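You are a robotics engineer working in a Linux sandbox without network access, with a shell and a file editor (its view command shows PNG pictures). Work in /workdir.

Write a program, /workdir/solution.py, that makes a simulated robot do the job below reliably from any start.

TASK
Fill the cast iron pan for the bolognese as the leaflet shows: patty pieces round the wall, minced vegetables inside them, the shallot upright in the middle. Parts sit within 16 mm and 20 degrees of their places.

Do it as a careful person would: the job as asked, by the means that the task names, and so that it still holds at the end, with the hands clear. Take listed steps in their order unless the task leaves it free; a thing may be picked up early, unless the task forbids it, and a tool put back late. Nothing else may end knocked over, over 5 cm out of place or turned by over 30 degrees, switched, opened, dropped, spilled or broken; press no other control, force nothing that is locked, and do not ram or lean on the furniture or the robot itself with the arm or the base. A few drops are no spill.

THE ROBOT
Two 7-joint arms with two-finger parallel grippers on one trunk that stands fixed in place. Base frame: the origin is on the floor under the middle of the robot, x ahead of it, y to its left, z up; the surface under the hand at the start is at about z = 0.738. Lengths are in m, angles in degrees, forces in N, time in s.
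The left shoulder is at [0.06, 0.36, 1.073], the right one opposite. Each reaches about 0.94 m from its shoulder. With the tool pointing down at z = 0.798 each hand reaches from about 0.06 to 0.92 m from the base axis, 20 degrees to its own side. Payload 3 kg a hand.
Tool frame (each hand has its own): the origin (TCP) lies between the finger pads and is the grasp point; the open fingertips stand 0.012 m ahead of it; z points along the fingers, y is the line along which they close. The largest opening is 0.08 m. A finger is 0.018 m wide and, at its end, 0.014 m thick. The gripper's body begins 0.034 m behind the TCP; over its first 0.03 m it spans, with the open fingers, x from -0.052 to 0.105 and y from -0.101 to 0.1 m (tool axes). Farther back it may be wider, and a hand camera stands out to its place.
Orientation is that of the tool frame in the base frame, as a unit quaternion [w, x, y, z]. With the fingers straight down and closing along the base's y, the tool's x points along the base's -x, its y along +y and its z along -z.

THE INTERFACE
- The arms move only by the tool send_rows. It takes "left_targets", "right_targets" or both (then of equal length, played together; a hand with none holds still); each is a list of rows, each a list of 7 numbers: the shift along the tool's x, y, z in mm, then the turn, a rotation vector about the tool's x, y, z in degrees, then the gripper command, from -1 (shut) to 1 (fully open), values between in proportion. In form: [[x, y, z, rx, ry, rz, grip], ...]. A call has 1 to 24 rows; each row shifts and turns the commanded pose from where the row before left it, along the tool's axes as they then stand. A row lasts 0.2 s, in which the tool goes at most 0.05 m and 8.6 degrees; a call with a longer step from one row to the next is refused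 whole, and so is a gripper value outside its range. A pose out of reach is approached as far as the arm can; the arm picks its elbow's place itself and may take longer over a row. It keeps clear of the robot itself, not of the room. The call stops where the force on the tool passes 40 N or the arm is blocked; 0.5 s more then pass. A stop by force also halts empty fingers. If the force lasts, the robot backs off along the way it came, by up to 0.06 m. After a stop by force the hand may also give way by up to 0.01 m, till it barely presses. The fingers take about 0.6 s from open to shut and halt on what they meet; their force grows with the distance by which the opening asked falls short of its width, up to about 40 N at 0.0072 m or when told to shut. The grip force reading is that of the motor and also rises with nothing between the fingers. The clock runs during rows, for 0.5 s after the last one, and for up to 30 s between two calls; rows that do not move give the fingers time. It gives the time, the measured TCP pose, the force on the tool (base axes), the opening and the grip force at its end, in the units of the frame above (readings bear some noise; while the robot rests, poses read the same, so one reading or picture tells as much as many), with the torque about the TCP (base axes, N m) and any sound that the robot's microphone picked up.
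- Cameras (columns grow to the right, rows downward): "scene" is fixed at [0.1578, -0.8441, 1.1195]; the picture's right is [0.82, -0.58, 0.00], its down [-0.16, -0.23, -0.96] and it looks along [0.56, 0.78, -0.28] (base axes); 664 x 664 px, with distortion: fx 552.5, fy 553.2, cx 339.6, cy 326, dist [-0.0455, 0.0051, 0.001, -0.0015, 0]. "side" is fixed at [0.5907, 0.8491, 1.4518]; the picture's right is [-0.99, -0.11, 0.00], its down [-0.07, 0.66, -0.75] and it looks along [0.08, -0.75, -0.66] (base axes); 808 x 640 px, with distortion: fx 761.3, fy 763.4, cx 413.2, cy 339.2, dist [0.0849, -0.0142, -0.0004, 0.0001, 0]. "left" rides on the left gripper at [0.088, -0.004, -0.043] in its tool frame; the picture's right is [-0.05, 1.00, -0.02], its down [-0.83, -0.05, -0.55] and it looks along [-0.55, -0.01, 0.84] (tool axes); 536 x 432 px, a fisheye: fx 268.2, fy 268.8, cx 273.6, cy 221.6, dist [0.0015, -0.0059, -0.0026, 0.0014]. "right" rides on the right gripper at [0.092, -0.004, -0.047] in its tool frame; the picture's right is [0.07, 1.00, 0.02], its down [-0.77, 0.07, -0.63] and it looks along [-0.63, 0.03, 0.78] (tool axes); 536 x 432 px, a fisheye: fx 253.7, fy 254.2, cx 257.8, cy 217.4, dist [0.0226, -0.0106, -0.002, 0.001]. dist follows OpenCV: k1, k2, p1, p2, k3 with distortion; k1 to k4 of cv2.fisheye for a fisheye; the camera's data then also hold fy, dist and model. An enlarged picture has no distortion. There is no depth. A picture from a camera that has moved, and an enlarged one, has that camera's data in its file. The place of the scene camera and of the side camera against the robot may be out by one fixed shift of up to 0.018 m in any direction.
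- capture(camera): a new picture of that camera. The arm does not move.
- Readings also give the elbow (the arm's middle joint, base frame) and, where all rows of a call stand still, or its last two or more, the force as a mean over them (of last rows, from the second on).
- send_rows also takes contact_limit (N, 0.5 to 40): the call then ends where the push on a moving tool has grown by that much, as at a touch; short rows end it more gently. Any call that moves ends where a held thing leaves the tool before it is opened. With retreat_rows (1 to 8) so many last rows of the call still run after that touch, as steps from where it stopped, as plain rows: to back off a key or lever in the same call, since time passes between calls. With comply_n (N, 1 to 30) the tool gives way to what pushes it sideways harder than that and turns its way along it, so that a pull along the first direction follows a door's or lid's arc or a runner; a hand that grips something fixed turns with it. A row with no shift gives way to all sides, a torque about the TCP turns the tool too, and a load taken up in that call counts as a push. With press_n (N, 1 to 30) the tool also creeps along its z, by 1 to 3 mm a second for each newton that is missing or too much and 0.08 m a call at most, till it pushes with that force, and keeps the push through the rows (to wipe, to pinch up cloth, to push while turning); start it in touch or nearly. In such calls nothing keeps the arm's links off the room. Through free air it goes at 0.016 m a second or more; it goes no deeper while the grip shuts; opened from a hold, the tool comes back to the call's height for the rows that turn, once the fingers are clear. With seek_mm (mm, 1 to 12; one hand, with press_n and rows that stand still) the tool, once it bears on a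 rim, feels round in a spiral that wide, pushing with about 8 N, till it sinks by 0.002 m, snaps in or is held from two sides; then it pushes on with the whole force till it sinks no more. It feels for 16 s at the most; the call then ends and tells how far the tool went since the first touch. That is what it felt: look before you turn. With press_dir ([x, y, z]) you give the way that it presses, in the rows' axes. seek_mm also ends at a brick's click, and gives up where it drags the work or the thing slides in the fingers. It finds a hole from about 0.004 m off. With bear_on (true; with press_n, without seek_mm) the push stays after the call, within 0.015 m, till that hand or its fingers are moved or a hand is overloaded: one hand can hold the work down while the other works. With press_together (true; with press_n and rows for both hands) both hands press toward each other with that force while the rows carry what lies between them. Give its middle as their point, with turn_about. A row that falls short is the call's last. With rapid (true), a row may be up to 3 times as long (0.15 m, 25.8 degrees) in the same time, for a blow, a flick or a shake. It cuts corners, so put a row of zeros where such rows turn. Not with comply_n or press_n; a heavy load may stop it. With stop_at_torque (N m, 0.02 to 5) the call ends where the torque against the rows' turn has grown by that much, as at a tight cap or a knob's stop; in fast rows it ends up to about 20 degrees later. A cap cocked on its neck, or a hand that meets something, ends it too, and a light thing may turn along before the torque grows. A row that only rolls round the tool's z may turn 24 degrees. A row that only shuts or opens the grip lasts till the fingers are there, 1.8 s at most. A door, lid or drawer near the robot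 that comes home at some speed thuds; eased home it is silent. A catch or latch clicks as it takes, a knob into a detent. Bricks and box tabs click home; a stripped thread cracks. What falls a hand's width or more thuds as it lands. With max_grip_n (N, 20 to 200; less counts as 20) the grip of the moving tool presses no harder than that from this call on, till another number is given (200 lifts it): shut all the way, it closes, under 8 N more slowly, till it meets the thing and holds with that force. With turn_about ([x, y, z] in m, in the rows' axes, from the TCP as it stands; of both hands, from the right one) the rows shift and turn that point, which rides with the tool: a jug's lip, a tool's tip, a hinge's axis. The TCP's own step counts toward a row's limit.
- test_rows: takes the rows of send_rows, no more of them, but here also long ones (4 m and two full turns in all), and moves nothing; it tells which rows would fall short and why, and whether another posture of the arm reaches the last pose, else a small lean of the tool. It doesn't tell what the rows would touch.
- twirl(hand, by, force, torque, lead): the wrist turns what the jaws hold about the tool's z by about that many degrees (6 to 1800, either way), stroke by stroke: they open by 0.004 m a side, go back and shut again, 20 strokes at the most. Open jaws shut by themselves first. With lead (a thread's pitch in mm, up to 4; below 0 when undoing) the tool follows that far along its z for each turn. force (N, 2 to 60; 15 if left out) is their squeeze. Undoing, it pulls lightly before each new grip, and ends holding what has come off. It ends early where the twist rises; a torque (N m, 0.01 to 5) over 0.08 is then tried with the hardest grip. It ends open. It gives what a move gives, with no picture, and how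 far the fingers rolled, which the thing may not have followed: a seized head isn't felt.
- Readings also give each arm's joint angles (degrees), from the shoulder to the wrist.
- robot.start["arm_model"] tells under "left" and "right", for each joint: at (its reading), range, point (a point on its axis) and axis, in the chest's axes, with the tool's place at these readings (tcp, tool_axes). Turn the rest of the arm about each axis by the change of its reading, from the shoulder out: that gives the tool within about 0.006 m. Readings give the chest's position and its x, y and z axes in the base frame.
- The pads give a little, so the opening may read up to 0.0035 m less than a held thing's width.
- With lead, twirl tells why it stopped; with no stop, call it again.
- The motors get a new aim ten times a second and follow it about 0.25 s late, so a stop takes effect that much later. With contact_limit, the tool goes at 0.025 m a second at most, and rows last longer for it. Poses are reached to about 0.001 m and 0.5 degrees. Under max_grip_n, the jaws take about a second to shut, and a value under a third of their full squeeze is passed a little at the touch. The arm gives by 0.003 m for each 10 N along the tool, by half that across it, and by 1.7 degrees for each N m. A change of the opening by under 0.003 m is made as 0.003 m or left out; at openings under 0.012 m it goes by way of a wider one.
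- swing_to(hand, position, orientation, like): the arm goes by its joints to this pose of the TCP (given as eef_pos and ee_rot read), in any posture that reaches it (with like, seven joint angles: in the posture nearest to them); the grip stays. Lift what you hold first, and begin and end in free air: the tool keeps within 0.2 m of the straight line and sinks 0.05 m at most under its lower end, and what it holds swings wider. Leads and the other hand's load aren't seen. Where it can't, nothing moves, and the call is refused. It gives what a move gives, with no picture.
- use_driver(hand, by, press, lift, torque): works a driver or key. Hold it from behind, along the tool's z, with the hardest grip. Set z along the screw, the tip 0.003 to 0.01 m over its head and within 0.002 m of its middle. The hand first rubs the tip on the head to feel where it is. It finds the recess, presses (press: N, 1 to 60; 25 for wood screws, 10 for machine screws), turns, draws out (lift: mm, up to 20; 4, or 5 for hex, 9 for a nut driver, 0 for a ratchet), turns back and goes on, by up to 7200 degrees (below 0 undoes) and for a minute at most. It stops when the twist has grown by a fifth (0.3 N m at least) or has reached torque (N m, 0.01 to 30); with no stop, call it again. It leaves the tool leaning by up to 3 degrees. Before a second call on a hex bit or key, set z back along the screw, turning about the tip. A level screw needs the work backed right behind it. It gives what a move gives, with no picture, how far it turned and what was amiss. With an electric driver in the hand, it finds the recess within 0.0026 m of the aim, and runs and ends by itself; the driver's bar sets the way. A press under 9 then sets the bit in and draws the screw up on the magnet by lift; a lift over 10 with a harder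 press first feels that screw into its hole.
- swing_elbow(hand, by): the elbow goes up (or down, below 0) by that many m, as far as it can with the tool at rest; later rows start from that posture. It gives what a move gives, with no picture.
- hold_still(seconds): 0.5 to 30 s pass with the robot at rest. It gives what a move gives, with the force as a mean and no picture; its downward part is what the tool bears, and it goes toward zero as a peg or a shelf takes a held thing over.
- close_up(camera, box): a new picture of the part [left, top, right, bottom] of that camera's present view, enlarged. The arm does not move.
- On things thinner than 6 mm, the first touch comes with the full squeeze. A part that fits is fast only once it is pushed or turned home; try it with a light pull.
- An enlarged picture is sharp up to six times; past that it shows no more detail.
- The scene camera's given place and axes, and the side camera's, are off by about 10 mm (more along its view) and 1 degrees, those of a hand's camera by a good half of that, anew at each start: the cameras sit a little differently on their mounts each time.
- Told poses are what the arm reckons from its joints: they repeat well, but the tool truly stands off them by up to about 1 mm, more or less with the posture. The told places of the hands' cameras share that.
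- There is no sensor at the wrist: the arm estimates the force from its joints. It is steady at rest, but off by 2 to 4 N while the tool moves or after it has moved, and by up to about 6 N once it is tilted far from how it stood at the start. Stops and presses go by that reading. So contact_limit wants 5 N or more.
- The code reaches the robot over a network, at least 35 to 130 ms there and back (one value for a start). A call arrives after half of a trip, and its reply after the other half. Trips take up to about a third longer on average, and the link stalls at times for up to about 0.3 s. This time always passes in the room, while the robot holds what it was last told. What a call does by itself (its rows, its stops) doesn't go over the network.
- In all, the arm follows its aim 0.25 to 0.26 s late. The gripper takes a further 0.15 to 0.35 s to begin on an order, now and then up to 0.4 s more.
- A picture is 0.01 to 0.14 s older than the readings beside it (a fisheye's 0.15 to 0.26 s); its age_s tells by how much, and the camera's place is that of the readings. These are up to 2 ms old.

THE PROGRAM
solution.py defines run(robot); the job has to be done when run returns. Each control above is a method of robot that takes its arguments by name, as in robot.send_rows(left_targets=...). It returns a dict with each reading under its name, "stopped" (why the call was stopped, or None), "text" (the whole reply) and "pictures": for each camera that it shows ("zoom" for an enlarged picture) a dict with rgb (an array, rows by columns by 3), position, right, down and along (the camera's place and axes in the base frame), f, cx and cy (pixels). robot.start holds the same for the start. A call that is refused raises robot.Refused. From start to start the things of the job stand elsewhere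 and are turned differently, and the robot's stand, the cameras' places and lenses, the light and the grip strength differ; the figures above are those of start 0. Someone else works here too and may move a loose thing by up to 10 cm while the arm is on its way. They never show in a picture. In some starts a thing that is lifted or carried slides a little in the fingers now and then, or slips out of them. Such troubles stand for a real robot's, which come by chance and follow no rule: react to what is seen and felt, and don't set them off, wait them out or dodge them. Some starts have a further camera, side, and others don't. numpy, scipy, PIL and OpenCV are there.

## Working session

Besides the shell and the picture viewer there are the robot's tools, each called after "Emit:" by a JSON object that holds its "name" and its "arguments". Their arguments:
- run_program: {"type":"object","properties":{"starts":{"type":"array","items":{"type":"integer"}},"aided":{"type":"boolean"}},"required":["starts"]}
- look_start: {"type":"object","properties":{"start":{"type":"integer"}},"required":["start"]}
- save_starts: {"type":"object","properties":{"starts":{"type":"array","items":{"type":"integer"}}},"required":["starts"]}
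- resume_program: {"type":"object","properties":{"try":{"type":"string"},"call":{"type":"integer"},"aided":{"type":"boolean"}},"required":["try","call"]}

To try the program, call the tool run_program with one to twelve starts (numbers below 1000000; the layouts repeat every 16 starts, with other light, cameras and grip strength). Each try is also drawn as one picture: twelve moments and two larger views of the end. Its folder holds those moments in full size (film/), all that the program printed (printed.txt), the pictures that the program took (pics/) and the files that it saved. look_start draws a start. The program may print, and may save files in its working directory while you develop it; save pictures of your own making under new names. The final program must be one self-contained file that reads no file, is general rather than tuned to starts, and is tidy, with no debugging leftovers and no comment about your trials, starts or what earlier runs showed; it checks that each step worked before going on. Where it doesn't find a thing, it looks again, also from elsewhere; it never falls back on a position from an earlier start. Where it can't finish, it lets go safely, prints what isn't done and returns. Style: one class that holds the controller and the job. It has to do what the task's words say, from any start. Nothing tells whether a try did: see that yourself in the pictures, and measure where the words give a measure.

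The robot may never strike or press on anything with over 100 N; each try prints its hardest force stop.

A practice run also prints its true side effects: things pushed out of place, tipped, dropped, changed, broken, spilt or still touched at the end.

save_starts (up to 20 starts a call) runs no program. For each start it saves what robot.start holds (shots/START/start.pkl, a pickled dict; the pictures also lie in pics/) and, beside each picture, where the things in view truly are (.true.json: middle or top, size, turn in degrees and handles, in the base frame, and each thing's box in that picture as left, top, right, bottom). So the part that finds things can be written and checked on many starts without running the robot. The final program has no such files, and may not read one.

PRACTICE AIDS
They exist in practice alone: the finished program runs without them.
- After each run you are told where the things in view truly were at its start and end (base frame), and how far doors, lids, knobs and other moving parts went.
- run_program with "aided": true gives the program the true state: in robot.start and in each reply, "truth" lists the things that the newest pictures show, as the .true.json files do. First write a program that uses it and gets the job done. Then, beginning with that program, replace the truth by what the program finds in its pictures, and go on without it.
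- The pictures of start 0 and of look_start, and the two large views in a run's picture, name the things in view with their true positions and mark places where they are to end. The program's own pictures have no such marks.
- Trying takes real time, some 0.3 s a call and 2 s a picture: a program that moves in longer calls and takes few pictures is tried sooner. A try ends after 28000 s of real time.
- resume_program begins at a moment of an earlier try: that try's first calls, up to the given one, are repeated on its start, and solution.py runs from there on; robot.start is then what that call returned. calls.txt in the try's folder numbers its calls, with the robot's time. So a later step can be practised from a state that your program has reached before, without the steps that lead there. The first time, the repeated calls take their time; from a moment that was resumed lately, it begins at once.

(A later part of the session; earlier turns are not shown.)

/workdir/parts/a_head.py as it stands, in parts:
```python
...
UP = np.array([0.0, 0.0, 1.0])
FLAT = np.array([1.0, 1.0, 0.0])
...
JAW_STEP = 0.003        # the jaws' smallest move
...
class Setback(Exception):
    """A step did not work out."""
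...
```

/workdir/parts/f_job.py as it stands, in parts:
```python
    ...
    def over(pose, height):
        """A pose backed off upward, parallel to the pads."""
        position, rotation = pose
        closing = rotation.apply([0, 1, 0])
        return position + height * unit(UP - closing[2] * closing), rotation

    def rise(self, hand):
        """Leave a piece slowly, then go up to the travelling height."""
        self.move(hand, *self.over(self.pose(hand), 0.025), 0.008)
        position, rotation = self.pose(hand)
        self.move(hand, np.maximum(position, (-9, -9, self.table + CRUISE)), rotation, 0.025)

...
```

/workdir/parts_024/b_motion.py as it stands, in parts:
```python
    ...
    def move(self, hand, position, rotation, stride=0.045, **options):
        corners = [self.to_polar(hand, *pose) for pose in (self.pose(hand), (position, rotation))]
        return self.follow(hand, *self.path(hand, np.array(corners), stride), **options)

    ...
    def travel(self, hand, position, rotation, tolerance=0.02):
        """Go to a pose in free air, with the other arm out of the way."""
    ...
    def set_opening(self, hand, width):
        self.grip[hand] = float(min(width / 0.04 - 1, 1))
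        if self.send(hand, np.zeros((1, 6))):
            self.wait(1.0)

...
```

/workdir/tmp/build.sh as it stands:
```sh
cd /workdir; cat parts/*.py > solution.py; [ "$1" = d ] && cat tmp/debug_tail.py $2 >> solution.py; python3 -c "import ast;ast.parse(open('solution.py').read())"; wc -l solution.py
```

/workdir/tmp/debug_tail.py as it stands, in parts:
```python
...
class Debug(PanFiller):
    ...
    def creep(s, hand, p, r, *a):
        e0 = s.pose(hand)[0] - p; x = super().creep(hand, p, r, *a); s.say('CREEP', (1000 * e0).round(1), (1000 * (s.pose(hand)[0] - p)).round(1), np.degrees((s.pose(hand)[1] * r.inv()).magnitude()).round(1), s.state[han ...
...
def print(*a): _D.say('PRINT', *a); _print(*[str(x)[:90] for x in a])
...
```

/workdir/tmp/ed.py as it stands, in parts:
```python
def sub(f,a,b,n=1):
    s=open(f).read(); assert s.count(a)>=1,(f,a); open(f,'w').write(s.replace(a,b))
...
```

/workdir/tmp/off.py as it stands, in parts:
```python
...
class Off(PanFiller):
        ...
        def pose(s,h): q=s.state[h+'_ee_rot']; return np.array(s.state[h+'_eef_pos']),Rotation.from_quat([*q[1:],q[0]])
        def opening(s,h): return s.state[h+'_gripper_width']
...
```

```bash
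cd /workdir; sed -n 901,1180p solution.py
```

```text
        offset = points - card.foot
        left, back, up = (offset @ axis for axis in (card.axes[0], unit(card.axes[1] * FLAT), UP))
        stand = outside(abs(left) - card.half, offset @ card.axes[2],
                        up - 1.5 * card.half * card.axes[1, 2])
        sill = outside(0.09 - back, 0.27 - up)
        flanks = outside(np.minimum(left + 0.6, 0.75 - left), -0.22 - back)
        return np.min([stand, sill, flanks, 0.175 - back], 0)

    def off_pan(self, points):
        """Distance from the pan's flaring wall and from its handles."""
        pan = self.pan
        along, across = (abs((points - pan.middle) @ heading(pan.angle + turn)) for turn in (0, 90))
        out, above = apart(points, pan.middle), points[..., 2] - self.rim_level(pan.radius)
        wall = outside(0.97 * pan.radius + 0.17 * np.minimum(above, 0) - out,
                       out - pan.radius - 0.003, above)
        handles = outside(abs(along - 1.13 * pan.radius) - 0.13 * pan.radius,
                          across - 0.28 * pan.radius, above)
        return np.minimum(wall, handles)

    def off_board(self, points):
        """Distance from the board last seen."""
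        room = points[..., 2] - self.table - BOARD_TOP
        low = room < 0.005
        beyond = (points[low, :2] @ self.board[:, :2].T + self.board[:, 2]).max(-1)
        room[low] = outside(beyond - 0.002, room[low])
        return room

    def off_food(self, points, pieces):
        room = np.ones(points.shape[:-1])
        for piece in pieces:
            surface = self.surface(piece)
            beside = apart(points, piece.middle) - apart(surface, piece.middle).max()
            room = np.minimum(room, outside(beside, points[..., 2] - surface[:, 2].max()))
        return room

    def fixed(self, points):
        """Which of these points belong to the pan or the room."""
        return np.minimum(self.off_pan(points), self.off_room(points)) < 0.005

    def sight_room(self, spot, eye):
        """How closely the pan or the room comes to the lines of sight to a spot."""
        line = np.linspace(spot, eye, 30)[1:]
        return np.minimum(self.off_pan(line), self.off_room(line)).min(0)

    # ---------------------------------------------------------------- planning

    def strain(self, hand, position, rotation):
        """Cost of these poses for the arm."""
        span, bend, roll = self.posture(hand, position, rotation)
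        twist = self.to_polar(hand, position, rotation)[:, 5]
        return (penalty(span, 0.69, 0.7175) + penalty(span, 0.32, 0.24) + penalty(bend, 32, 18)
                + penalty(np.maximum(abs(roll), abs(twist)), 150, 163))

    def jitter(self, count):
        """Random costs, so that what is tried after a setback differs from what failed."""
        return self.chance.uniform(0, min(self.setbacks, 4), count)

    def viewpoint(self, hand, spot, distance, baseline, twist):
        """The two hand poses of a stereo pair that looks down on a spot, near this twist."""
        yaw, lean, off_axis = (grid.ravel() for grid in np.meshgrid(
            np.arange(0, 360, 15), np.arange(-12, 37, 8), (30, 40, 50)))
        rotation = attitude(yaw, lean)
        eye = spot - distance * attitude(yaw, lean - off_axis).apply(UP)
        position = eye - rotation.apply(self.camera[hand].eye)
        cost = (((off_axis - lean) / 20) ** 2 + (off_axis > 45) + self.jitter(len(yaw))
                + abs(self.to_polar(hand, position, rotation)[:, 5] - twist) / 60)
        sidestep = rotation.apply([0, baseline / 2, 0])
        for step in (-sidestep, sidestep):
            points = self.hand_points(hand, position + step, rotation, 0.08)
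            room = np.minimum(self.off_room(points), self.off_pan(points))
            room = np.minimum(room, points[..., 2] - self.table - 0.055).min(1)
            cost += (self.strain(hand, position + step, rotation) + penalty(room, 0.025, 0.012)
                     + 400 * np.maximum(0.02 - self.sight_room(spot, eye + step), 0))
        best = cost.argmin()
        if np.isinf(cost[best]):
            raise Setback(f"the {hand} hand has no view of a spot")
        return [(position[best] + side * sidestep[best], rotation[best]) for side in (-1, 1)]

    def holds(self, hand, piece, grid, slack, others, floor):
        """The poses and costs of the hand at a piece, for a grid of yaws and grasps.

        The jaws stand so many steps wider than the width at which they squeeze it a little.
        """
        yaw, lean, roll, rise, short, _ = grid.T
        radius, half = self.size(piece.kind)
        width = 1.96 * np.where(roll, half, radius) - 0.0012
        opening = width + slack * JAW_STEP
        upright, frame = attitude(yaw, lean, roll), Rotation.from_rotvec(tilting(piece.axis))
        rotation = frame * upright
        position = piece.middle + frame.apply(rise[:, None] * UP
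                                              - short[:, None] * upright.apply(UP) * FLAT)
        cost = np.maximum(self.strain(hand, position, rotation),
                          self.strain(hand, position * FLAT + (self.table + CRUISE) * UP, rotation))
        close = [other for other in others if apart(other.middle, piece.middle) < 0.14]
        usable = np.flatnonzero(np.isfinite(cost))
        points = self.hand_points(hand, position[usable], rotation[usable], opening[usable])
        for distance, easy, limit in ((lambda p: p[..., 2] - floor, 0.003, 0.001),
                                      (self.off_pan, 0.007, 0.002),
                                      (self.off_room, 0.016, 0.004),
                                      (lambda p: self.off_room(p + CRUISE * UP), 0.008, 0.004),
                                      (lambda p: self.off_food(p, close), 0.007, -0.001)):
            cost[usable] += penalty(distance(points).min(1), easy, limit)
            clear = np.isfinite(cost[usable])
            usable, points = usable[clear], points[clear]
        if self.board is not None and floor < self.table + BOARD_TOP - 0.002:
            cost[usable] += np.clip(5000 * (0.003 - self.off_board(points).min(1)), 0, 30)
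        return Record(position=position, rotation=rotation, cost=cost + self.jitter(len(cost)),
                      twist=self.to_polar(hand, position, rotation)[:, 5], width=width,
                      opening=opening)

    def pick_options(self, hand, piece, grid):
        """Holds square to a piece, tipped toward the arm for reach, or less slanted than it is."""
        others = [other for other in self.pieces if other is not piece]
        floor = np.clip(self.surface(piece)[:, 2].min(),
                        self.table + PAN_BOTTOM * self.in_pan(piece), self.table + BOARD_TOP)
        inward = heading(bearing(SHOULDER[hand] - piece.middle))
        steady, slant = piece.kind != "shallot", tilt(piece.axis)
        axes = [(piece.axis, 0), (unit(piece.axis + (0.2 if steady else 0.12) * inward), 6)]
        axes += [(Rotation.from_rotvec(tilting(piece.axis) * (1 - by / slant)).apply(UP), by / 6)
                 for by in (12, 24) if steady and by < slant + 5]
        for (axis, cost), (slack, more) in product(axes, ((4, 0), (2, 7))):
            holds = self.holds(hand, piece.but(axis=axis), grid, slack, others, floor)
            closing = holds.rotation.apply([0, 1, 0])
            holds.cost += (cost + more + 6 * abs(closing @ UP) + 8 * abs(closing @ piece.axis)
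                           + abs(holds.twist - self.twist(hand)) / 200)
            yield holds

    def place_options(self, hand, place, grid, others):
        """Holds that let a piece go on this place or just over it."""
        if self.off_food(self.surface(place), others).min() > 0.002:
            for drop, cost in ((0.001, 0), (0.005, 3)):
                holds = self.holds(hand, place.but(middle=place.middle + drop * UP), grid, 2,
                                   others, self.surface(place)[:, 2].min())
                holds.cost += cost
                yield holds

    def plan_move(self, hand, piece, place, grid, picks):
        """The best pair of holds with the same grasp, so that the piece arrives as it should."""
        best = Record(cost=np.inf)
        others = [other for other in self.pieces if other is not piece]
        index = np.arange(len(grid)).reshape(-1, len(GRASPS))
        i, k = (rows.ravel() for rows in np.broadcast_arrays(index[:, None], index[None]))
        for put in self.place_options(hand, place, grid, others):
            for pick in picks:
                cost = (pick.cost[i] + put.cost[k] + grid[i, -1]
                        + abs(pick.twist[i] - put.twist[k]) / 150)
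                n = cost.argmin()
                if cost[n] < best.cost:
                    best = Record(cost=cost[n], hand=hand, piece=piece, place=place,
                                  pick=(pick.position[i[n]], pick.rotation[i[n]]),
                                  put=(put.position[k[n]], put.rotation[k[n]]),
                                  width=pick.width[i[n]], opening=pick.opening[i[n]])
        return best

    def resting(self, kind, spot, level, axis=UP):
        place = Record(kind=kind, middle=spot * FLAT, axis=axis)
        place.middle[2] = self.table + level - self.surface(place)[:, 2].min()
        return place

    def by_pan(self, back, left):
        """A spot on the table, so far behind the pan's middle and to its left."""
        across = self.leaflet.axes[0]
        return self.pan.middle + back * np.cross(across, UP) + left * across

    @staticmethod
    def nearest_hand(spot):
        return "left" if spot[1] > 0 else "right"

    def progress(self):
        """The open places of each step, and the pieces that are not on a place."""
        pan, steps, loose = self.pan, [], list(self.pieces)
        for step in STEPS:
            steps.append([])
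            for kind, out, angle in step:
                spot = pan.middle + out * pan.radius * heading(pan.angle + angle)
                there = [piece for piece in loose if piece.kind == kind
                         and apart(piece.middle, spot) < self.leeway and tilt(piece.axis) < 17
                         and self.surface(piece)[:, 2].min() < self.table + 0.011]
                if there:
                    loose.remove(there[0])
                else:
                    steps[-1].append(self.resting(kind, spot, PAN_BOTTOM))
        return [places for places in steps if places], loose

    @staticmethod
    def wanted(steps, loose):
        return [piece for piece in loose if any(piece.kind == place.kind for place in steps[0])]

    def candidates(self, steps, loose):
        """Moves that serve the first open step, each with a handicap.

        Besides the direct ones there are moves to the free table before the pan: they hand a
        piece over to the other arm, get it out of another piece's way, stand it up, or lay it
        where it can be stood up.
        """
        places = sum(steps, [])
        stretch = np.array([[apart(place.middle, SHOULDER[self.nearest_hand(piece.middle)]) ** 6
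                             + 100 * (piece.kind != place.kind) for piece in loose]
                            for place in places])
        shared_out = {places[i]: self.nearest_hand(loose[k].middle)
                      for i, k in zip(*linear_sum_assignment(stretch))}
        wanted = self.wanted(steps, loose)
        spots = [self.by_pan(-self.pan.radius - before, left)
                 for before, left in ((0.07, 0), (0.09, 0.11), (0.09, -0.11))]
        for piece in loose:
            handicap = 2.5 * (piece not in self.fresh) + 2 * (not self.in_pan(piece))
            handicap += 2 * max(0, piece.doubt - 2)
            hand = self.nearest_hand(piece.middle)
            arms = [arm for arm in SIDE if apart(piece.middle, SHOULDER[arm]) < 0.91
                    and piece.middle[1] * SIDE[arm] > -0.28]
            for place, arm in product(steps[0], arms):
                if piece.kind == place.kind:
                    crossing = 4 * (arm != shared_out.get(place)) + 2 * (arm != hand)
                    yield handicap + crossing, arm, piece, place
            aside = tilt(piece.axis) < 14 and apart(np.array(spots), piece.middle).min() < 0.03
            in_way = any(apart(piece.middle, other.middle) < 0.07 for other in wanted + steps[0])
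            axes = [(UP, 12 if piece in wanted else 18)]
            if tilt(piece.axis) > 60:
                axes.append((yawing(180 - bearing(piece.axis)).apply(piece.axis), 35))
            if in_way and not aside:
                for spot, (axis, more) in product(spots, axes):
                    yield handicap + more, hand, piece, self.resting(piece.kind, spot, 0, axis)

    def next_move(self, steps, loose):
        """The cheapest move; if it is a hard one, the angles between the grid's are tried too."""
        best = Record(cost=np.inf)
        moves = sorted(self.candidates(steps, loose), key=lambda move: move[0])
        for first_yaw, more_lean in ((0, 0), (5, 3), (5, 0), (0, 3)):
            grid = np.array([(yaw, lean + more_lean, *rest)
                             for yaw in range(first_yaw, 360, 10) for lean, *rest in GRASPS])
            picks = {}
            for handicap, hand, piece, place in moves:
                if best.cost < handicap + 6:
                    break
                if (hand, piece) not in picks:
                    picks[hand, piece] = list(self.pick_options(hand, piece, grid))
                plan = self.plan_move(hand, piece, place, grid, picks[hand, piece])
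                plan.cost += handicap
                best = min(best, plan, key=lambda option: option.cost)
            if best.cost < 20:
                break
        return best
    # ---------------------------------------------------------------- looking

    def view_from(self, hand, eye, yaw, lean):
        rotation = attitude(yaw, lean)
        self.travel(hand, np.array(eye) - rotation.apply(self.camera[hand].eye), rotation)
        self.wait(1.0)
        return self.capture(hand)

    def calibrate(self, hand, pan_middle):
        """Find how a camera sits on its bracket, and what white looks like to it."""
        side = SIDE[hand]
        board = pan_middle * FLAT + (0, 0.34 * side, self.table + BOARD_TOP)
        eye = (0.62 - 0.02 * self.setbacks, board[1], 0.99)
        views = [self.view_from(hand, eye, yaw * side, lean)
                 for yaw, lean in ((80, 10), (0, 0), (0, 36), (-90, 10), (-170, 0))]
        views.insert(0, views.pop(2))
        error = self.fit_mount(views)
        self.white[hand] = self.white_of([self.plan_view(view, board, 0.15, 0.002)
                                          for view in views])
        self.mount_error[hand] = error

    def view_pan(self, hand="right"):
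        """A picture from high over the pan; after a setback, from a little elsewhere."""
        eye = (0.52, 0.05 * SIDE[hand] - 0.05, 1.12) + 0.02 * self.jitter(3) * FLAT
        return self.view_from(hand, eye, -15 * SIDE[hand], 15)

    def find_pan(self):
        """Locate the pan, feel for the height of its floor, and locate the leaflet."""
        rough_middle = self.spot_pan(self.view_pan())[0]
        for hand in ("left", "right"):
            if hand not in self.white:
                self.calibrate(hand, rough_middle)
        pan = self.fit_pan(self.view_pan())
        if not self.leaflet:
            rotation = attitude(0, 0)
            self.travel("right", pan.middle + (self.table + 0.05) * UP, rotation)
            shortfall = self.creep("right", pan.middle + (self.table - 0.01) * UP, rotation, 0.002)
            table = self.pose("right")[0][2] - FINGER[0, 1, 2] - PAN_BOTTOM
```

```bash
cd /workdir; sed -n '1181,$p' solution.py
```

```text
            view = self.view_pan()
            if shortfall < 0.003 or apart(self.fit_pan(view).middle, pan.middle) > 0.01:
                raise Setback("the pan's floor was not felt")
            self.table = table
            pan = self.fit_pan(view)
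            eyes = [pan.middle + (-0.1, side, 1.08) for side in (0.01, -0.07)]
            self.leaflet = self.fit_leaflet(
                [self.view_from("right", eye, 0, -12) for eye in eyes], pan)
        self.pan = pan

    def look(self, hand, spot, distance, twist=None):
        """Take a stereo pair of a spot and bring the list of pieces up to date."""
        spot = spot * FLAT + (self.table + 0.025) * UP
        first, second = self.viewpoint(hand, spot, distance, 0.045 + distance / 8,
                                       self.twist(hand) if twist is None else twist)
        half_angle = 32 if distance == NEAR else 38
        self.grip[hand] = 1.0
        self.travel(hand, *first)
        self.wait(1.0)
        views = [self.close_up(hand, spot, half_angle)]
        position, rotation = self.pose(hand)
        self.move(hand, position + second[0] - first[0], rotation)
        if self.shortfall(hand, position) < 0.03:
            raise Setback(f"the {hand} hand could not step aside")
        self.wait(1.0)
        views.append(self.close_up(hand, spot, half_angle))
        scan = self.stereo(views, spot, distance * half_angle / 52, 0.0003 + distance / 550)
        found = self.find_pieces(scan, self.white[hand])
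        self.pieces = found + [piece for piece in self.pieces if piece.doubt < 5
                               and not self.overlaps(piece, found) and not self.gone(scan, piece)]
        self.fresh = found if distance == NEAR else []
        self.board = self.find_board(scan.plans[0]) if distance == NEAR else None

    def gone(self, scan, piece):
        return (self.in_view(scan, piece)
                and not any(self.shows(plan, piece) for plan in scan.plans))

    def shows(self, plan, piece):
        """Whether a plan view has this piece where it is thought to be."""
        contour, contrast = self.contour(plan, piece)
        chroma = plan.chroma[self.silhouette(plan, piece)]
        return (contrast > 0.45 and abs(self.excess_mm(plan, piece, contour)).mean() < 2.8
                and self.colour_misfit(piece.kind, np.median(chroma, 0)) < 1.5)

    def missing(self):
        needed = Counter(kind for step in STEPS for kind, _, _ in step)
        return (needed - Counter(piece.kind for piece in self.pieces)).total()

    def search(self):
        """While a piece is missing, look over the boards, then more closely, then farther out."""
        boards = [(-0.1, 0.26), (-0.1, 0.44), (0.14, 0.44), (0.14, 0.26)]
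        closely = list(product((0.18, 0.08, -0.02, -0.12), (0.24, 0.34, 0.44)))
        round_pan = list((self.pan.radius + 0.025) * heading(np.arange(18, 180, 36))[:, :2])
        beyond = [(-0.24, 0.1), (-0.26, 0.34), (-0.18, 0.54), (0.1, 0.54), (0.28, 0.36)]
        last = self.last_spot
        for distance, offsets in ((FAR, boards), (NEAR, closely + round_pan), (FAR, beyond)):
            spots = [self.by_pan(back, side * out) for side in (-1, 1) for back, out in offsets]
            spots.append(self.pan.middle)
            if last is not None:
                spots = sorted([last, *spots], key=lambda spot: (
                    self.nearest_hand(spot) != self.nearest_hand(last), apart(spot, last)))
            for spot in spots:
                if not self.missing():
                    return
                try:
                    self.look(self.nearest_hand(spot), spot, distance)
                except TROUBLES as setback:
                    print(f"Searching on: {setback}")

    def hidden(self, piece, eye):
        """Whether the pan or other food covers part of a piece from here."""
        line = np.linspace(piece.middle, eye, 30)
        others = [other for other in self.pieces if other is not piece]
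        room = np.minimum(self.off_pan(line), self.off_food(line, others))
        return (room < np.linspace(self.size(piece.kind)[0], 0.003, 30)).any()

    def check_piece(self, hand, piece):
        view = self.close_up(hand, piece.middle, 26)
        sight = unit(view.eye - piece.middle)
        plan = self.plan_view(view, piece.middle, 0.05, 0.0006, bearing(sight) + 90, sight)
        self.describe(plan, self.white[hand])
        if not self.shows(plan, piece) and not self.hidden(piece, view.eye):
            raise Setback(f"the {piece.kind} is no longer where it was seen")

    def check_pan(self, hand):
        """Make sure that the rim still shows where it was measured; in doubt, from high up."""
        pan, view = self.pan, self.capture(hand)
        edge = self.rim_points(view, pan.middle, pan.radius, 0.025)
        rays = unit(edge - view.eye)
        past_load = rays @ unit(self.pose(hand)[0] - view.eye) < 0.95
        on_rim = abs((apart(edge, pan.middle) - pan.radius) * rays[:, 2]) < 0.0035
        if on_rim[past_load].sum() < 0.62 * max(past_load.sum(), 30):
            if apart(self.fit_pan(self.view_pan(hand)).middle, pan.middle) > 0.009:
                raise PanMoved("the pan is no longer where it was seen")

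    # ---------------------------------------------------------------- the job

    @staticmethod
    def over(pose, height):
        """A pose backed off upward, parallel to the pads."""
        position, rotation = pose
        closing = rotation.apply([0, 1, 0])
        return position + height * unit(UP - closing[2] * closing), rotation

    def rise(self, hand):
        """Leave a piece slowly, then go up to the travelling height."""
        self.move(hand, *self.over(self.pose(hand), 0.025), 0.008)
        position, rotation = self.pose(hand)
        self.move(hand, np.maximum(position, (-9, -9, self.table + CRUISE)), rotation, 0.025)

    def take(self, move):
        hand, piece = move.hand, move.piece
        self.set_opening(hand, move.opening)
        try:
            self.travel(hand, *self.over(move.pick, 0.022 + self.size(piece.kind)[1]), 0.004)
            self.check_piece(hand, piece)
            shortfall = self.creep(hand, *move.pick)
            if self.state["stopped"]:
                self.move(hand, *self.over(self.pose(hand), 0.002))
            if shortfall > 0.005:
                raise Setback(f"the fingers did not get down beside the {piece.kind}")
            if not self.pinch(hand, move.width):
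                self.set_opening(hand, move.opening)
                self.pieces.remove(piece)
                raise Setback(f"the fingers did not feel the {piece.kind}")
        finally:
            self.rise(hand)

    def set_down(self, hand, pose):
        """Lower what the hand holds onto a pose and let go of it."""
        self.travel(hand, *self.over(pose, 0.028), 0.006)
        if self.creep(hand, *pose) > 0.02:
            raise Setback("something lies under the piece")
        self.set_opening(hand, self.opening(hand) + 2 * JAW_STEP)
        self.rise(hand)

    def carry(self, move):
        """Bring a held piece to its place, or else back to where it lay."""
        hand, piece = move.hand, move.piece
        self.pieces.remove(piece)
        try:
            if self.holding(hand):
                position, rotation = move.put
                self.travel(hand, position * FLAT + (self.table + CRUISE) * UP, rotation)
            if not self.holding(hand):
                raise Setback(f"the {piece.kind} slipped from the fingers")
            self.check_pan(hand)
            self.set_down(hand, move.put)
        except TROUBLES:
            if self.holding(hand):
                self.set_down(hand, move.pick)
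            self.last_spot = self.pose(hand)[0]
            raise
        piece.middle, piece.axis = move.place.middle, move.place.axis
        self.pieces.append(piece)
        self.last_spot = self.pan.middle

    def advance(self):
        """Move one piece and look at the result."""
        for _ in range(5):
            if self.missing() > self.unfound:
                self.search()
                self.unfound = self.missing()
            steps, loose = self.progress()
            if not steps:
                return
            move = self.next_move(steps, loose)
            if np.isinf(move.cost):
                doubtful = self.wanted(steps, loose) or steps[0]
                spot = self.chance.choice([thing.middle for thing in doubtful])
                self.look(self.nearest_hand(spot), spot, NEAR)
                self.leeway = min(self.leeway + 0.002, 0.015)
                raise Setback("no piece can be brought to an open place")
            self.last_spot = move.piece.middle
            if move.piece in self.fresh:
                self.take(move)
                self.carry(move)
                return self.look(move.hand, self.last_spot, FAR)
            move.piece.doubt += 1
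            self.look(move.hand, move.piece.middle, NEAR, self.to_polar(move.hand, *move.pick)[5])
        raise Setback("no piece was seen well enough to take it")

    def open_places(self):
        if not self.pan:
            return [kind for step in STEPS for kind, _, _ in step]
        return [place.kind for places in self.progress()[0] for place in places]

    def fill(self):
        """Work until the pan is full, or until a dozen rounds have brought nothing."""
        fewest, idle = len(self.open_places()), 0
        while self.open_places() and idle < 12:
            try:
                if not self.pan:
                    self.find_pan()
                self.advance()
            except TROUBLES as setback:
                print(f"Trying again: {setback}")
                self.setbacks, self.unfound, self.fresh = self.setbacks + 1, 0, []
                if isinstance(setback, PanMoved):
                    self.pieces = [piece for piece in self.pieces if not self.in_pan(piece)]
                    self.pan, self.last_spot = None, self.pan.middle
            idle += 1
            if len(self.open_places()) < fewest:
                fewest, idle, self.setbacks = len(self.open_places()), 0, 0

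    def run(self):
        self.fill()
        for hand in SIDE:
            try:
                self.park(hand)
            except Setback as setback:
                print(f"Not done: {setback}")
        left = ", ".join(f"{count} {kind}" for kind, count in Counter(self.open_places()).items())
        print(f"Not done: the pan still lacks {left}" if left else "The pan is filled.")


def run(robot):
    PanFiller(robot).run()
```

```bash
cd /workdir/tmp; cp -r ../parts ../parts_028; cat mkres.py; cat ed.py; ls *.py | tr '\n' ' '; python3 - <<'E'
from ed import *
sub(F,'''    def set_down(self, hand, pose):
        """Lower what the hand holds onto a pose and let go of it."""
        self.travel(hand, *self.over(pose, 0.028), 0.006)
        if self.creep(hand, *pose) > 0.02:
            raise Setback("something lies under the piece")
        self.set_opening(hand, self.opening(hand) + 2 * JAW_STEP)
        self.rise(hand)
''','''    def let_go(self, hand):
        self.set_opening(hand, self.opening(hand) + 2 * JAW_STEP)
        self.rise(hand)

    def set_down(self, hand, pose):
        """Lower what the hand holds onto a pose and let go of it."""
        self.travel(hand, *self.over(pose, 0.028), 0.006)
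        if self.creep(hand, *pose) > 0.02:
            raise Setback("something lies under the piece")
        self.let_go(hand)

    def put_back(self, hand, pose):
        """Return a held piece to where it lay; failing that, lower it onto what is below."""
        try:
            self.set_down(hand, pose)
        except Setback:
            position, rotation = self.pose(hand)
            self.creep(hand, position * FLAT + pose[0] * UP, rotation)
            self.let_go(hand)
''')
sub(F,'''                self.set_down(hand, move.pick)
''','''                self.put_back(hand, move.pick)
''')
E
cd ../parts; for f in *.py; do echo "== $f"; head -2 $f | cut -c1-60; tail -2 $f | cut -c1-60; done
```

```text
# mkres.py run n : build solution.py that resumes with the state of dump n; prints the call number
import sys,glob,pickle,base64,re,os,numpy as np
d=sorted(glob.glob(f'/workdir/runs/*{sys.argv[1]}'))[-1]; D=pickle.load(open(glob.glob(f'{d}/d{int(sys.argv[2]):03d}_*.pkl')[0],'rb'))
sys.path.insert(0,'/workdir/tmp')
st=D['state']; t=st['time']; calls=[l.split() for l in open(d+'/calls.txt')]; call=max(int(c[0]) for c in calls if c[0].isdigit() and float(c[1])<=t+0.06)
blob=dict({k:D[k] for k in('pan','leaflet','table','white','pieces')},hand=D['hand'],cams={})
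for f in sorted(glob.glob(d+'/d*_pan.pkl')):
    P=pickle.load(open(f,'rb')); h=P['hand']; blob['cams'][h]=(P['view']['eye'],P['view']['axes'],P['state'][h+'_eef_pos'],P['state'][h+'_ee_rot'])
open('/workdir/tmp/res_tail.py','w').write(f'''

import base64
def run(robot):
    global _D
    b = pickle.loads(base64.b64decode({base64.b64encode(pickle.dumps(blob))!r}))
    robot.start['pictures'] = {{h: robot.capture(camera=h)['pictures'][h] for h in SIDE}}
    s = _D = Debug(robot); s.pan = Record(**b['pan']); s.leaflet = Record(**b['leaflet']); s.table = b['table']; s.white = b['white']; s.pieces = [Record(**p) for p in b['pieces']]
    for h, (eye, axes, p, q) in b['cams'].items():
        r = Rotation.from_quat([*q[1:], q[0]]).inv(); c = s.camera[h]; s.parked[h] = h != b['hand']
        s.mount_error[h] = np.r_[c.axes @ (r.apply(eye - p) - c.eye), Rotation.from_matrix(r.apply(axes) @ c.axes.T).as_rotvec()]
    s.say('MOUNT', s.mount_error)
{os.environ.get("PRE","")}
    if {os.environ.get("ROUNDS","0")}:
        for _ in range({os.environ.get("ROUNDS","0")}):
            try: s.advance()
            except TROUBLES as e: print(e); s.setbacks += 1; s.unfound = 0; s.fresh = []
        return
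    s.run()
    s.look('right', s.pan.middle, FAR); s.park('right')
''')
os.system('sh /workdir/tmp/build.sh d /workdir/tmp/res_tail.py'); print(d.split('/')[-1],call,t)
def sub(f,a,b,n=1):
    s=open(f).read(); assert s.count(a)>=1,(f,a); open(f,'w').write(s.replace(a,b))
A,B,C,D,E_,F=[f'/workdir/parts/{x}.py' for x in('a_head','b_motion','c_vision','d_pieces','e_room','f_job')]
T='/workdir/tmp/debug_tail.py'
collect.py collect2.py debug_tail.py drop_tail.py ed.py leaf.py lib0.py mkres.py mont.py off.py rec.py res_tail.py t1.py t10.py t11.py t12.py t13.py t14.py t15.py t16.py t17.py t18.py t19.py t2.py t20.py t21.py t22.py t23.py t24.py t25.py t26.py t27.py t28.py t29.py t3.py t30.py t31.py t4.py t40.py t41.py t42.py t43.py t44.py t45.py t46.py t47.py t48.py t49.py t5.py t50.py t51.py t52.py t53.py t54.py t55.py t6.py t7.py t8.py t9.py v1.py v2.py == a_head.py
"""Fill the cast iron pan as the leaflet shows.

        self.chance = np.random.default_rng(0)

== b_motion.py
    # ------------------------------------------------------

        return False

== c_vision.py
    # ------------------------------------------------------

                      half=apart(*ends) / 2)

== d_pieces.py
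    # ------------------------------------------------------

        top = plan.eye + rays * (self.table + BOARD_TOP - pl
        return ConvexHull(top[:, :2]).equations
== e_room.py
    # ------------------------------------------------------

                break
        return best
== f_job.py
    # ------------------------------------------------------

def run(robot):
    PanFiller(robot).run()
```

```bash
cd /workdir/tmp; echo >> ../parts/d_pieces.py; echo >> ../parts/e_room.py; export PRE='    sd = s.set_down; s.k = 0
    def bad(hand, pose):
        s.k += 1
        if s.k == 1: raise Setback("test: refuse the place")
        if s.k == 2:
            s.travel(hand, pose[0] * FLAT + (s.table + CRUISE) * UP, pose[1]); raise Setback("test: refuse the way back")
        sd(hand, pose)
    s.set_down = bad'; ROUNDS=3 python3 mkres.py 028_start4009 21
```

```text
1504 solution.py
028_start4009 209 317.5
```

Emit:
{"name": "resume_program", "arguments": {"try": "028_start4009", "call": 209}}

```text
start 4009: the program ran to its end; ended at 474 s after 101 calls; force stops 0; side effects: none; picture: runs/029_start4009/film.png
truly, at the start (base frame, m): cast iron pan middle [0.724, -0.046, 0.771], turned -81.0 degrees; patty piece middle [0.67, -0.263, 0.764], turned -126.0 degrees; patty piece middle [0.669, 0.296, 0.764], turned 53.0 degrees; patty piece middle [0.848, -0.383, 0.764], turned 163.0 degrees; patty piece middle [0.551, 0.259, 0.764], turned 93.0 degrees; patty piece middle [0.662, -0.471, 0.764], turned 155.0 degrees; patty piece middle [0.662, 0.155, 0.764], turned 111.0 degrees; patty piece middle [0.778, -0.281, 0.764], turned 142.0 degrees; patty piece middle [0.559, 0.141, 0.764], turned 114.0 degrees; patty piece middle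 [0.673, -0.376, 0.764], turned -35.0 degrees; patty piece middle [0.635, 0.395, 0.764], turned 159.0 degrees; minced carrot portion middle [0.759, -0.483, 0.763], turned 93.0 degrees; minced celery portion middle [0.919, -0.257, 0.763], turned -79.0 degrees; minced onion portion middle [0.854, -0.455, 0.763], turned 8.0 degrees; minced carrot portion middle [0.751, 0.455, 0.753], turned -5.0 degrees; minced celery portion middle [0.794, 0.175, 0.763], turned 142.0 degrees
truly, at the end (base frame, m): cast iron pan middle [0.724, -0.046, 0.771], turned -81.0 degrees; patty piece middle [0.67, -0.263, 0.764], turned -126.0 degrees; patty piece middle [0.77, 0.044, 0.759], turned 33.0 degrees; patty piece middle [0.82, -0.062, 0.759], turned -167.0 degrees; patty piece middle [0.65, 0.025, 0.759], turned 71.0 degrees; patty piece middle [0.662, -0.471, 0.764], turned 155.0 degrees; patty piece middle [0.662, 0.155, 0.764], turned 111.0 degrees; patty piece middle [0.738, -0.143, 0.759], turned 152.0 degrees; patty piece middle [0.559, 0.141, 0.764], turned 114.0 degrees; patty piece middle [0.673, -0.376, 0.764], turned -35.0 degrees; patty piece middle [0.635, 0.394, 0.764], turned 159.0 degrees; minced carrot portion middle [0.759, -0.483, 0.763], turned 93.0 degrees; minced celery portion middle [0.919, -0.257, 0.763], turned -79.0 degrees; minced onion portion middle [0.854, -0.455, 0.763], turned 8.0 degrees; minced carrot portion middle [0.751, 0.455, 0.753], turned -5.0 degrees; minced celery portion middle [0.794, 0.175, 0.763], turned 142.0 degrees
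test: refuse the place
```

```bash
cd /workdir; cut -c1-220 runs/029_start4009/log.txt; sh tmp/build.sh; awk 'length>100' solution.py | wc -l; grep -n -i -E "debug|pickle|open\(|truth|start [0-9]|trial" solution.py; python3 - <<'E'
import ast,re
src=open('/workdir/solution.py').read(); t=ast.parse(src)
names=[n.name for n in ast.walk(t) if isinstance(n,(ast.FunctionDef,ast.ClassDef))]
names+=[a.asname or a.name for n in ast.walk(t) if isinstance(n,(ast.Import,ast.ImportFrom)) for a in n.names]
names+=[x.id for n in t.body if isinstance(n,ast.Assign) for x in ast.walk(n.targets[0]) if isinstance(x,ast.Name)]
print('unused',[n for n in names if len(re.findall(r'\b'+n+r'\b',src))<2])
st={n.attr for n in ast.walk(t) if isinstance(n,ast.Attribute) and isinstance(n.ctx,ast.Store)}
ld={n.attr for n in ast.walk(t) if isinstance(n,ast.Attribute) and isinstance(n.ctx,ast.Load)}
print('attrs stored only',st-ld)
for f in ast.walk(t):
    if isinstance(f,ast.FunctionDef):
        s={n.id for n in ast.walk(f) if isinstance(n,ast.Name) and isinstance(n.ctx,ast.Store)}|{a.arg for a in f.args.args}
        l={n.id for n in ast.walk(f) if isinstance(n,ast.Name) and isinstance(n.ctx,ast.Load)}
        if s-l-{'_'}: print(f.name,s-l-{'_'})
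E
```

```text
[318] MOUNT {'right': array([ 0.001, -0.002, -0.001, -0.011, -0.001, -0.002]), 'left': array([ 0.   ,  0.001, -0.011, -0.007, -0.003,  0.001])}
[327] LOOK d1 N 0.1s pa(0.636,0.394 z10.5 t2 D1.0)
[327] TAKE left patty [0.636 0.394 0.763] t0 -> [0.653 0.026 0.758] cost 6.0 slack 12 lean 0/0 rise 9.5/10.5
[336] CREEP [ 0.2  0.4 33.9] [ 0.4  0.7 -0.3] 0.4 [0.4, 0.7, 3.0]
[344] PINCH 38.6 47.9:0.0 44.8:0.1 41.8:0.2 39.4:1.8 39.4:2.0m True
[352] ELBOW left [  -1.   45.   36.   94.  -32.   51. -162.] [  14.   40.   17.   96.  -15.   47. -172.] None [ 0.  -0.3  0. ] 2.3
[359] CREEP [ 0.   0.  79.6] [ 0.3  0.6 -0.4] 0.0 [-0.5, -0.3, 3.2]
[364] CARRY 39.4:1.9 39.4:2.3 39.4:2.3
[364] PRINT test: refuse the place
[372] LOOK d4 F 1.1s pa(0.550,0.257 z10.6 t5 D1.2) pa(0.636,0.394 z10.1 t3 D1.2) ca(0.750,0.456 z0.2 t4 D1.9)
[381] LOOK d5 N 0.1s pa(0.551,0.258 z11.5 t2 D1.2)
[381] TAKE left patty [0.551 0.258 0.763] t0 -> [0.653 0.026 0.758] cost 6.5 slack 12 lean 12/12 rise 9.5/14.5
[389] CREEP [-0.   0.1 33.9] [0.5 0.  0.2] 0.3 [-0.8, -3.2, 0.8]
[394] STOP left stopped in row 1 (left hand): the held thing left the tool; the commanded pose is now the measured one [0.5514, 0.2576, 0.7731] [-0.8, -3.5, 0.9]
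[399] PINCH 38.6 47.5:0.0 44.5:0.2 41.6:0.0 39.2:1.8 39.2:2.1m True
[410] CREEP [ 0.5  0.1 28.3] [-0.7 -0.1 -0.4] 0.3 [-1.0, -1.1, 1.1]
[414] CARRY 39.2:2.5 39.2:2.2
[423] LOOK d8 F 0.6s ce(0.794,0.175 z10.7 t7 D0.9) pa(0.650,0.023 z6.1 t6 D1.2) pa(0.769,0.043 z6.0 t8 D1.3)
[438] LOOK d9 N 0.2s on(0.854,-0.455 z9.9 t2 D0.6) pa(0.849,-0.385 z9.7 t3 D1.2)
[438] TAKE right patty [ 0.849 -0.385  0.763] t0 -> [ 0.822 -0.062  0.758] cost 5.5 slack 12 lean 18/18 rise 9.5/10.5
[445] CREEP [ 0.2  0.2 33.6] [0.5 0.1 0.4] 0.2 [-1.1, 2.2, 0.8]
[453] PINCH 38.6 47.9:0.0 44.8:0.1 41.9:0.0 39.4:1.3 39.4:1.5m True
[463] CREEP [ 0.3 -0.1 27.8] [-0.2  0.2 -0.2] 0.3 [-1.0, 1.3, -0.1]
[468] CARRY 39.4:1.3 39.4:1.7
[474] LOOK d12 F 0.3s pa(0.822,-0.063 z6.5 t3 D1.1) pa(0.651,0.024 z5.8 t5 D1.4) pa(0.769,0.043 z6.5 t5 D1.4) pa(0.739,-0.145 z6.8 t2 D1.4)
1412 solution.py
0
unused ['__init__']
attrs stored only set()
```

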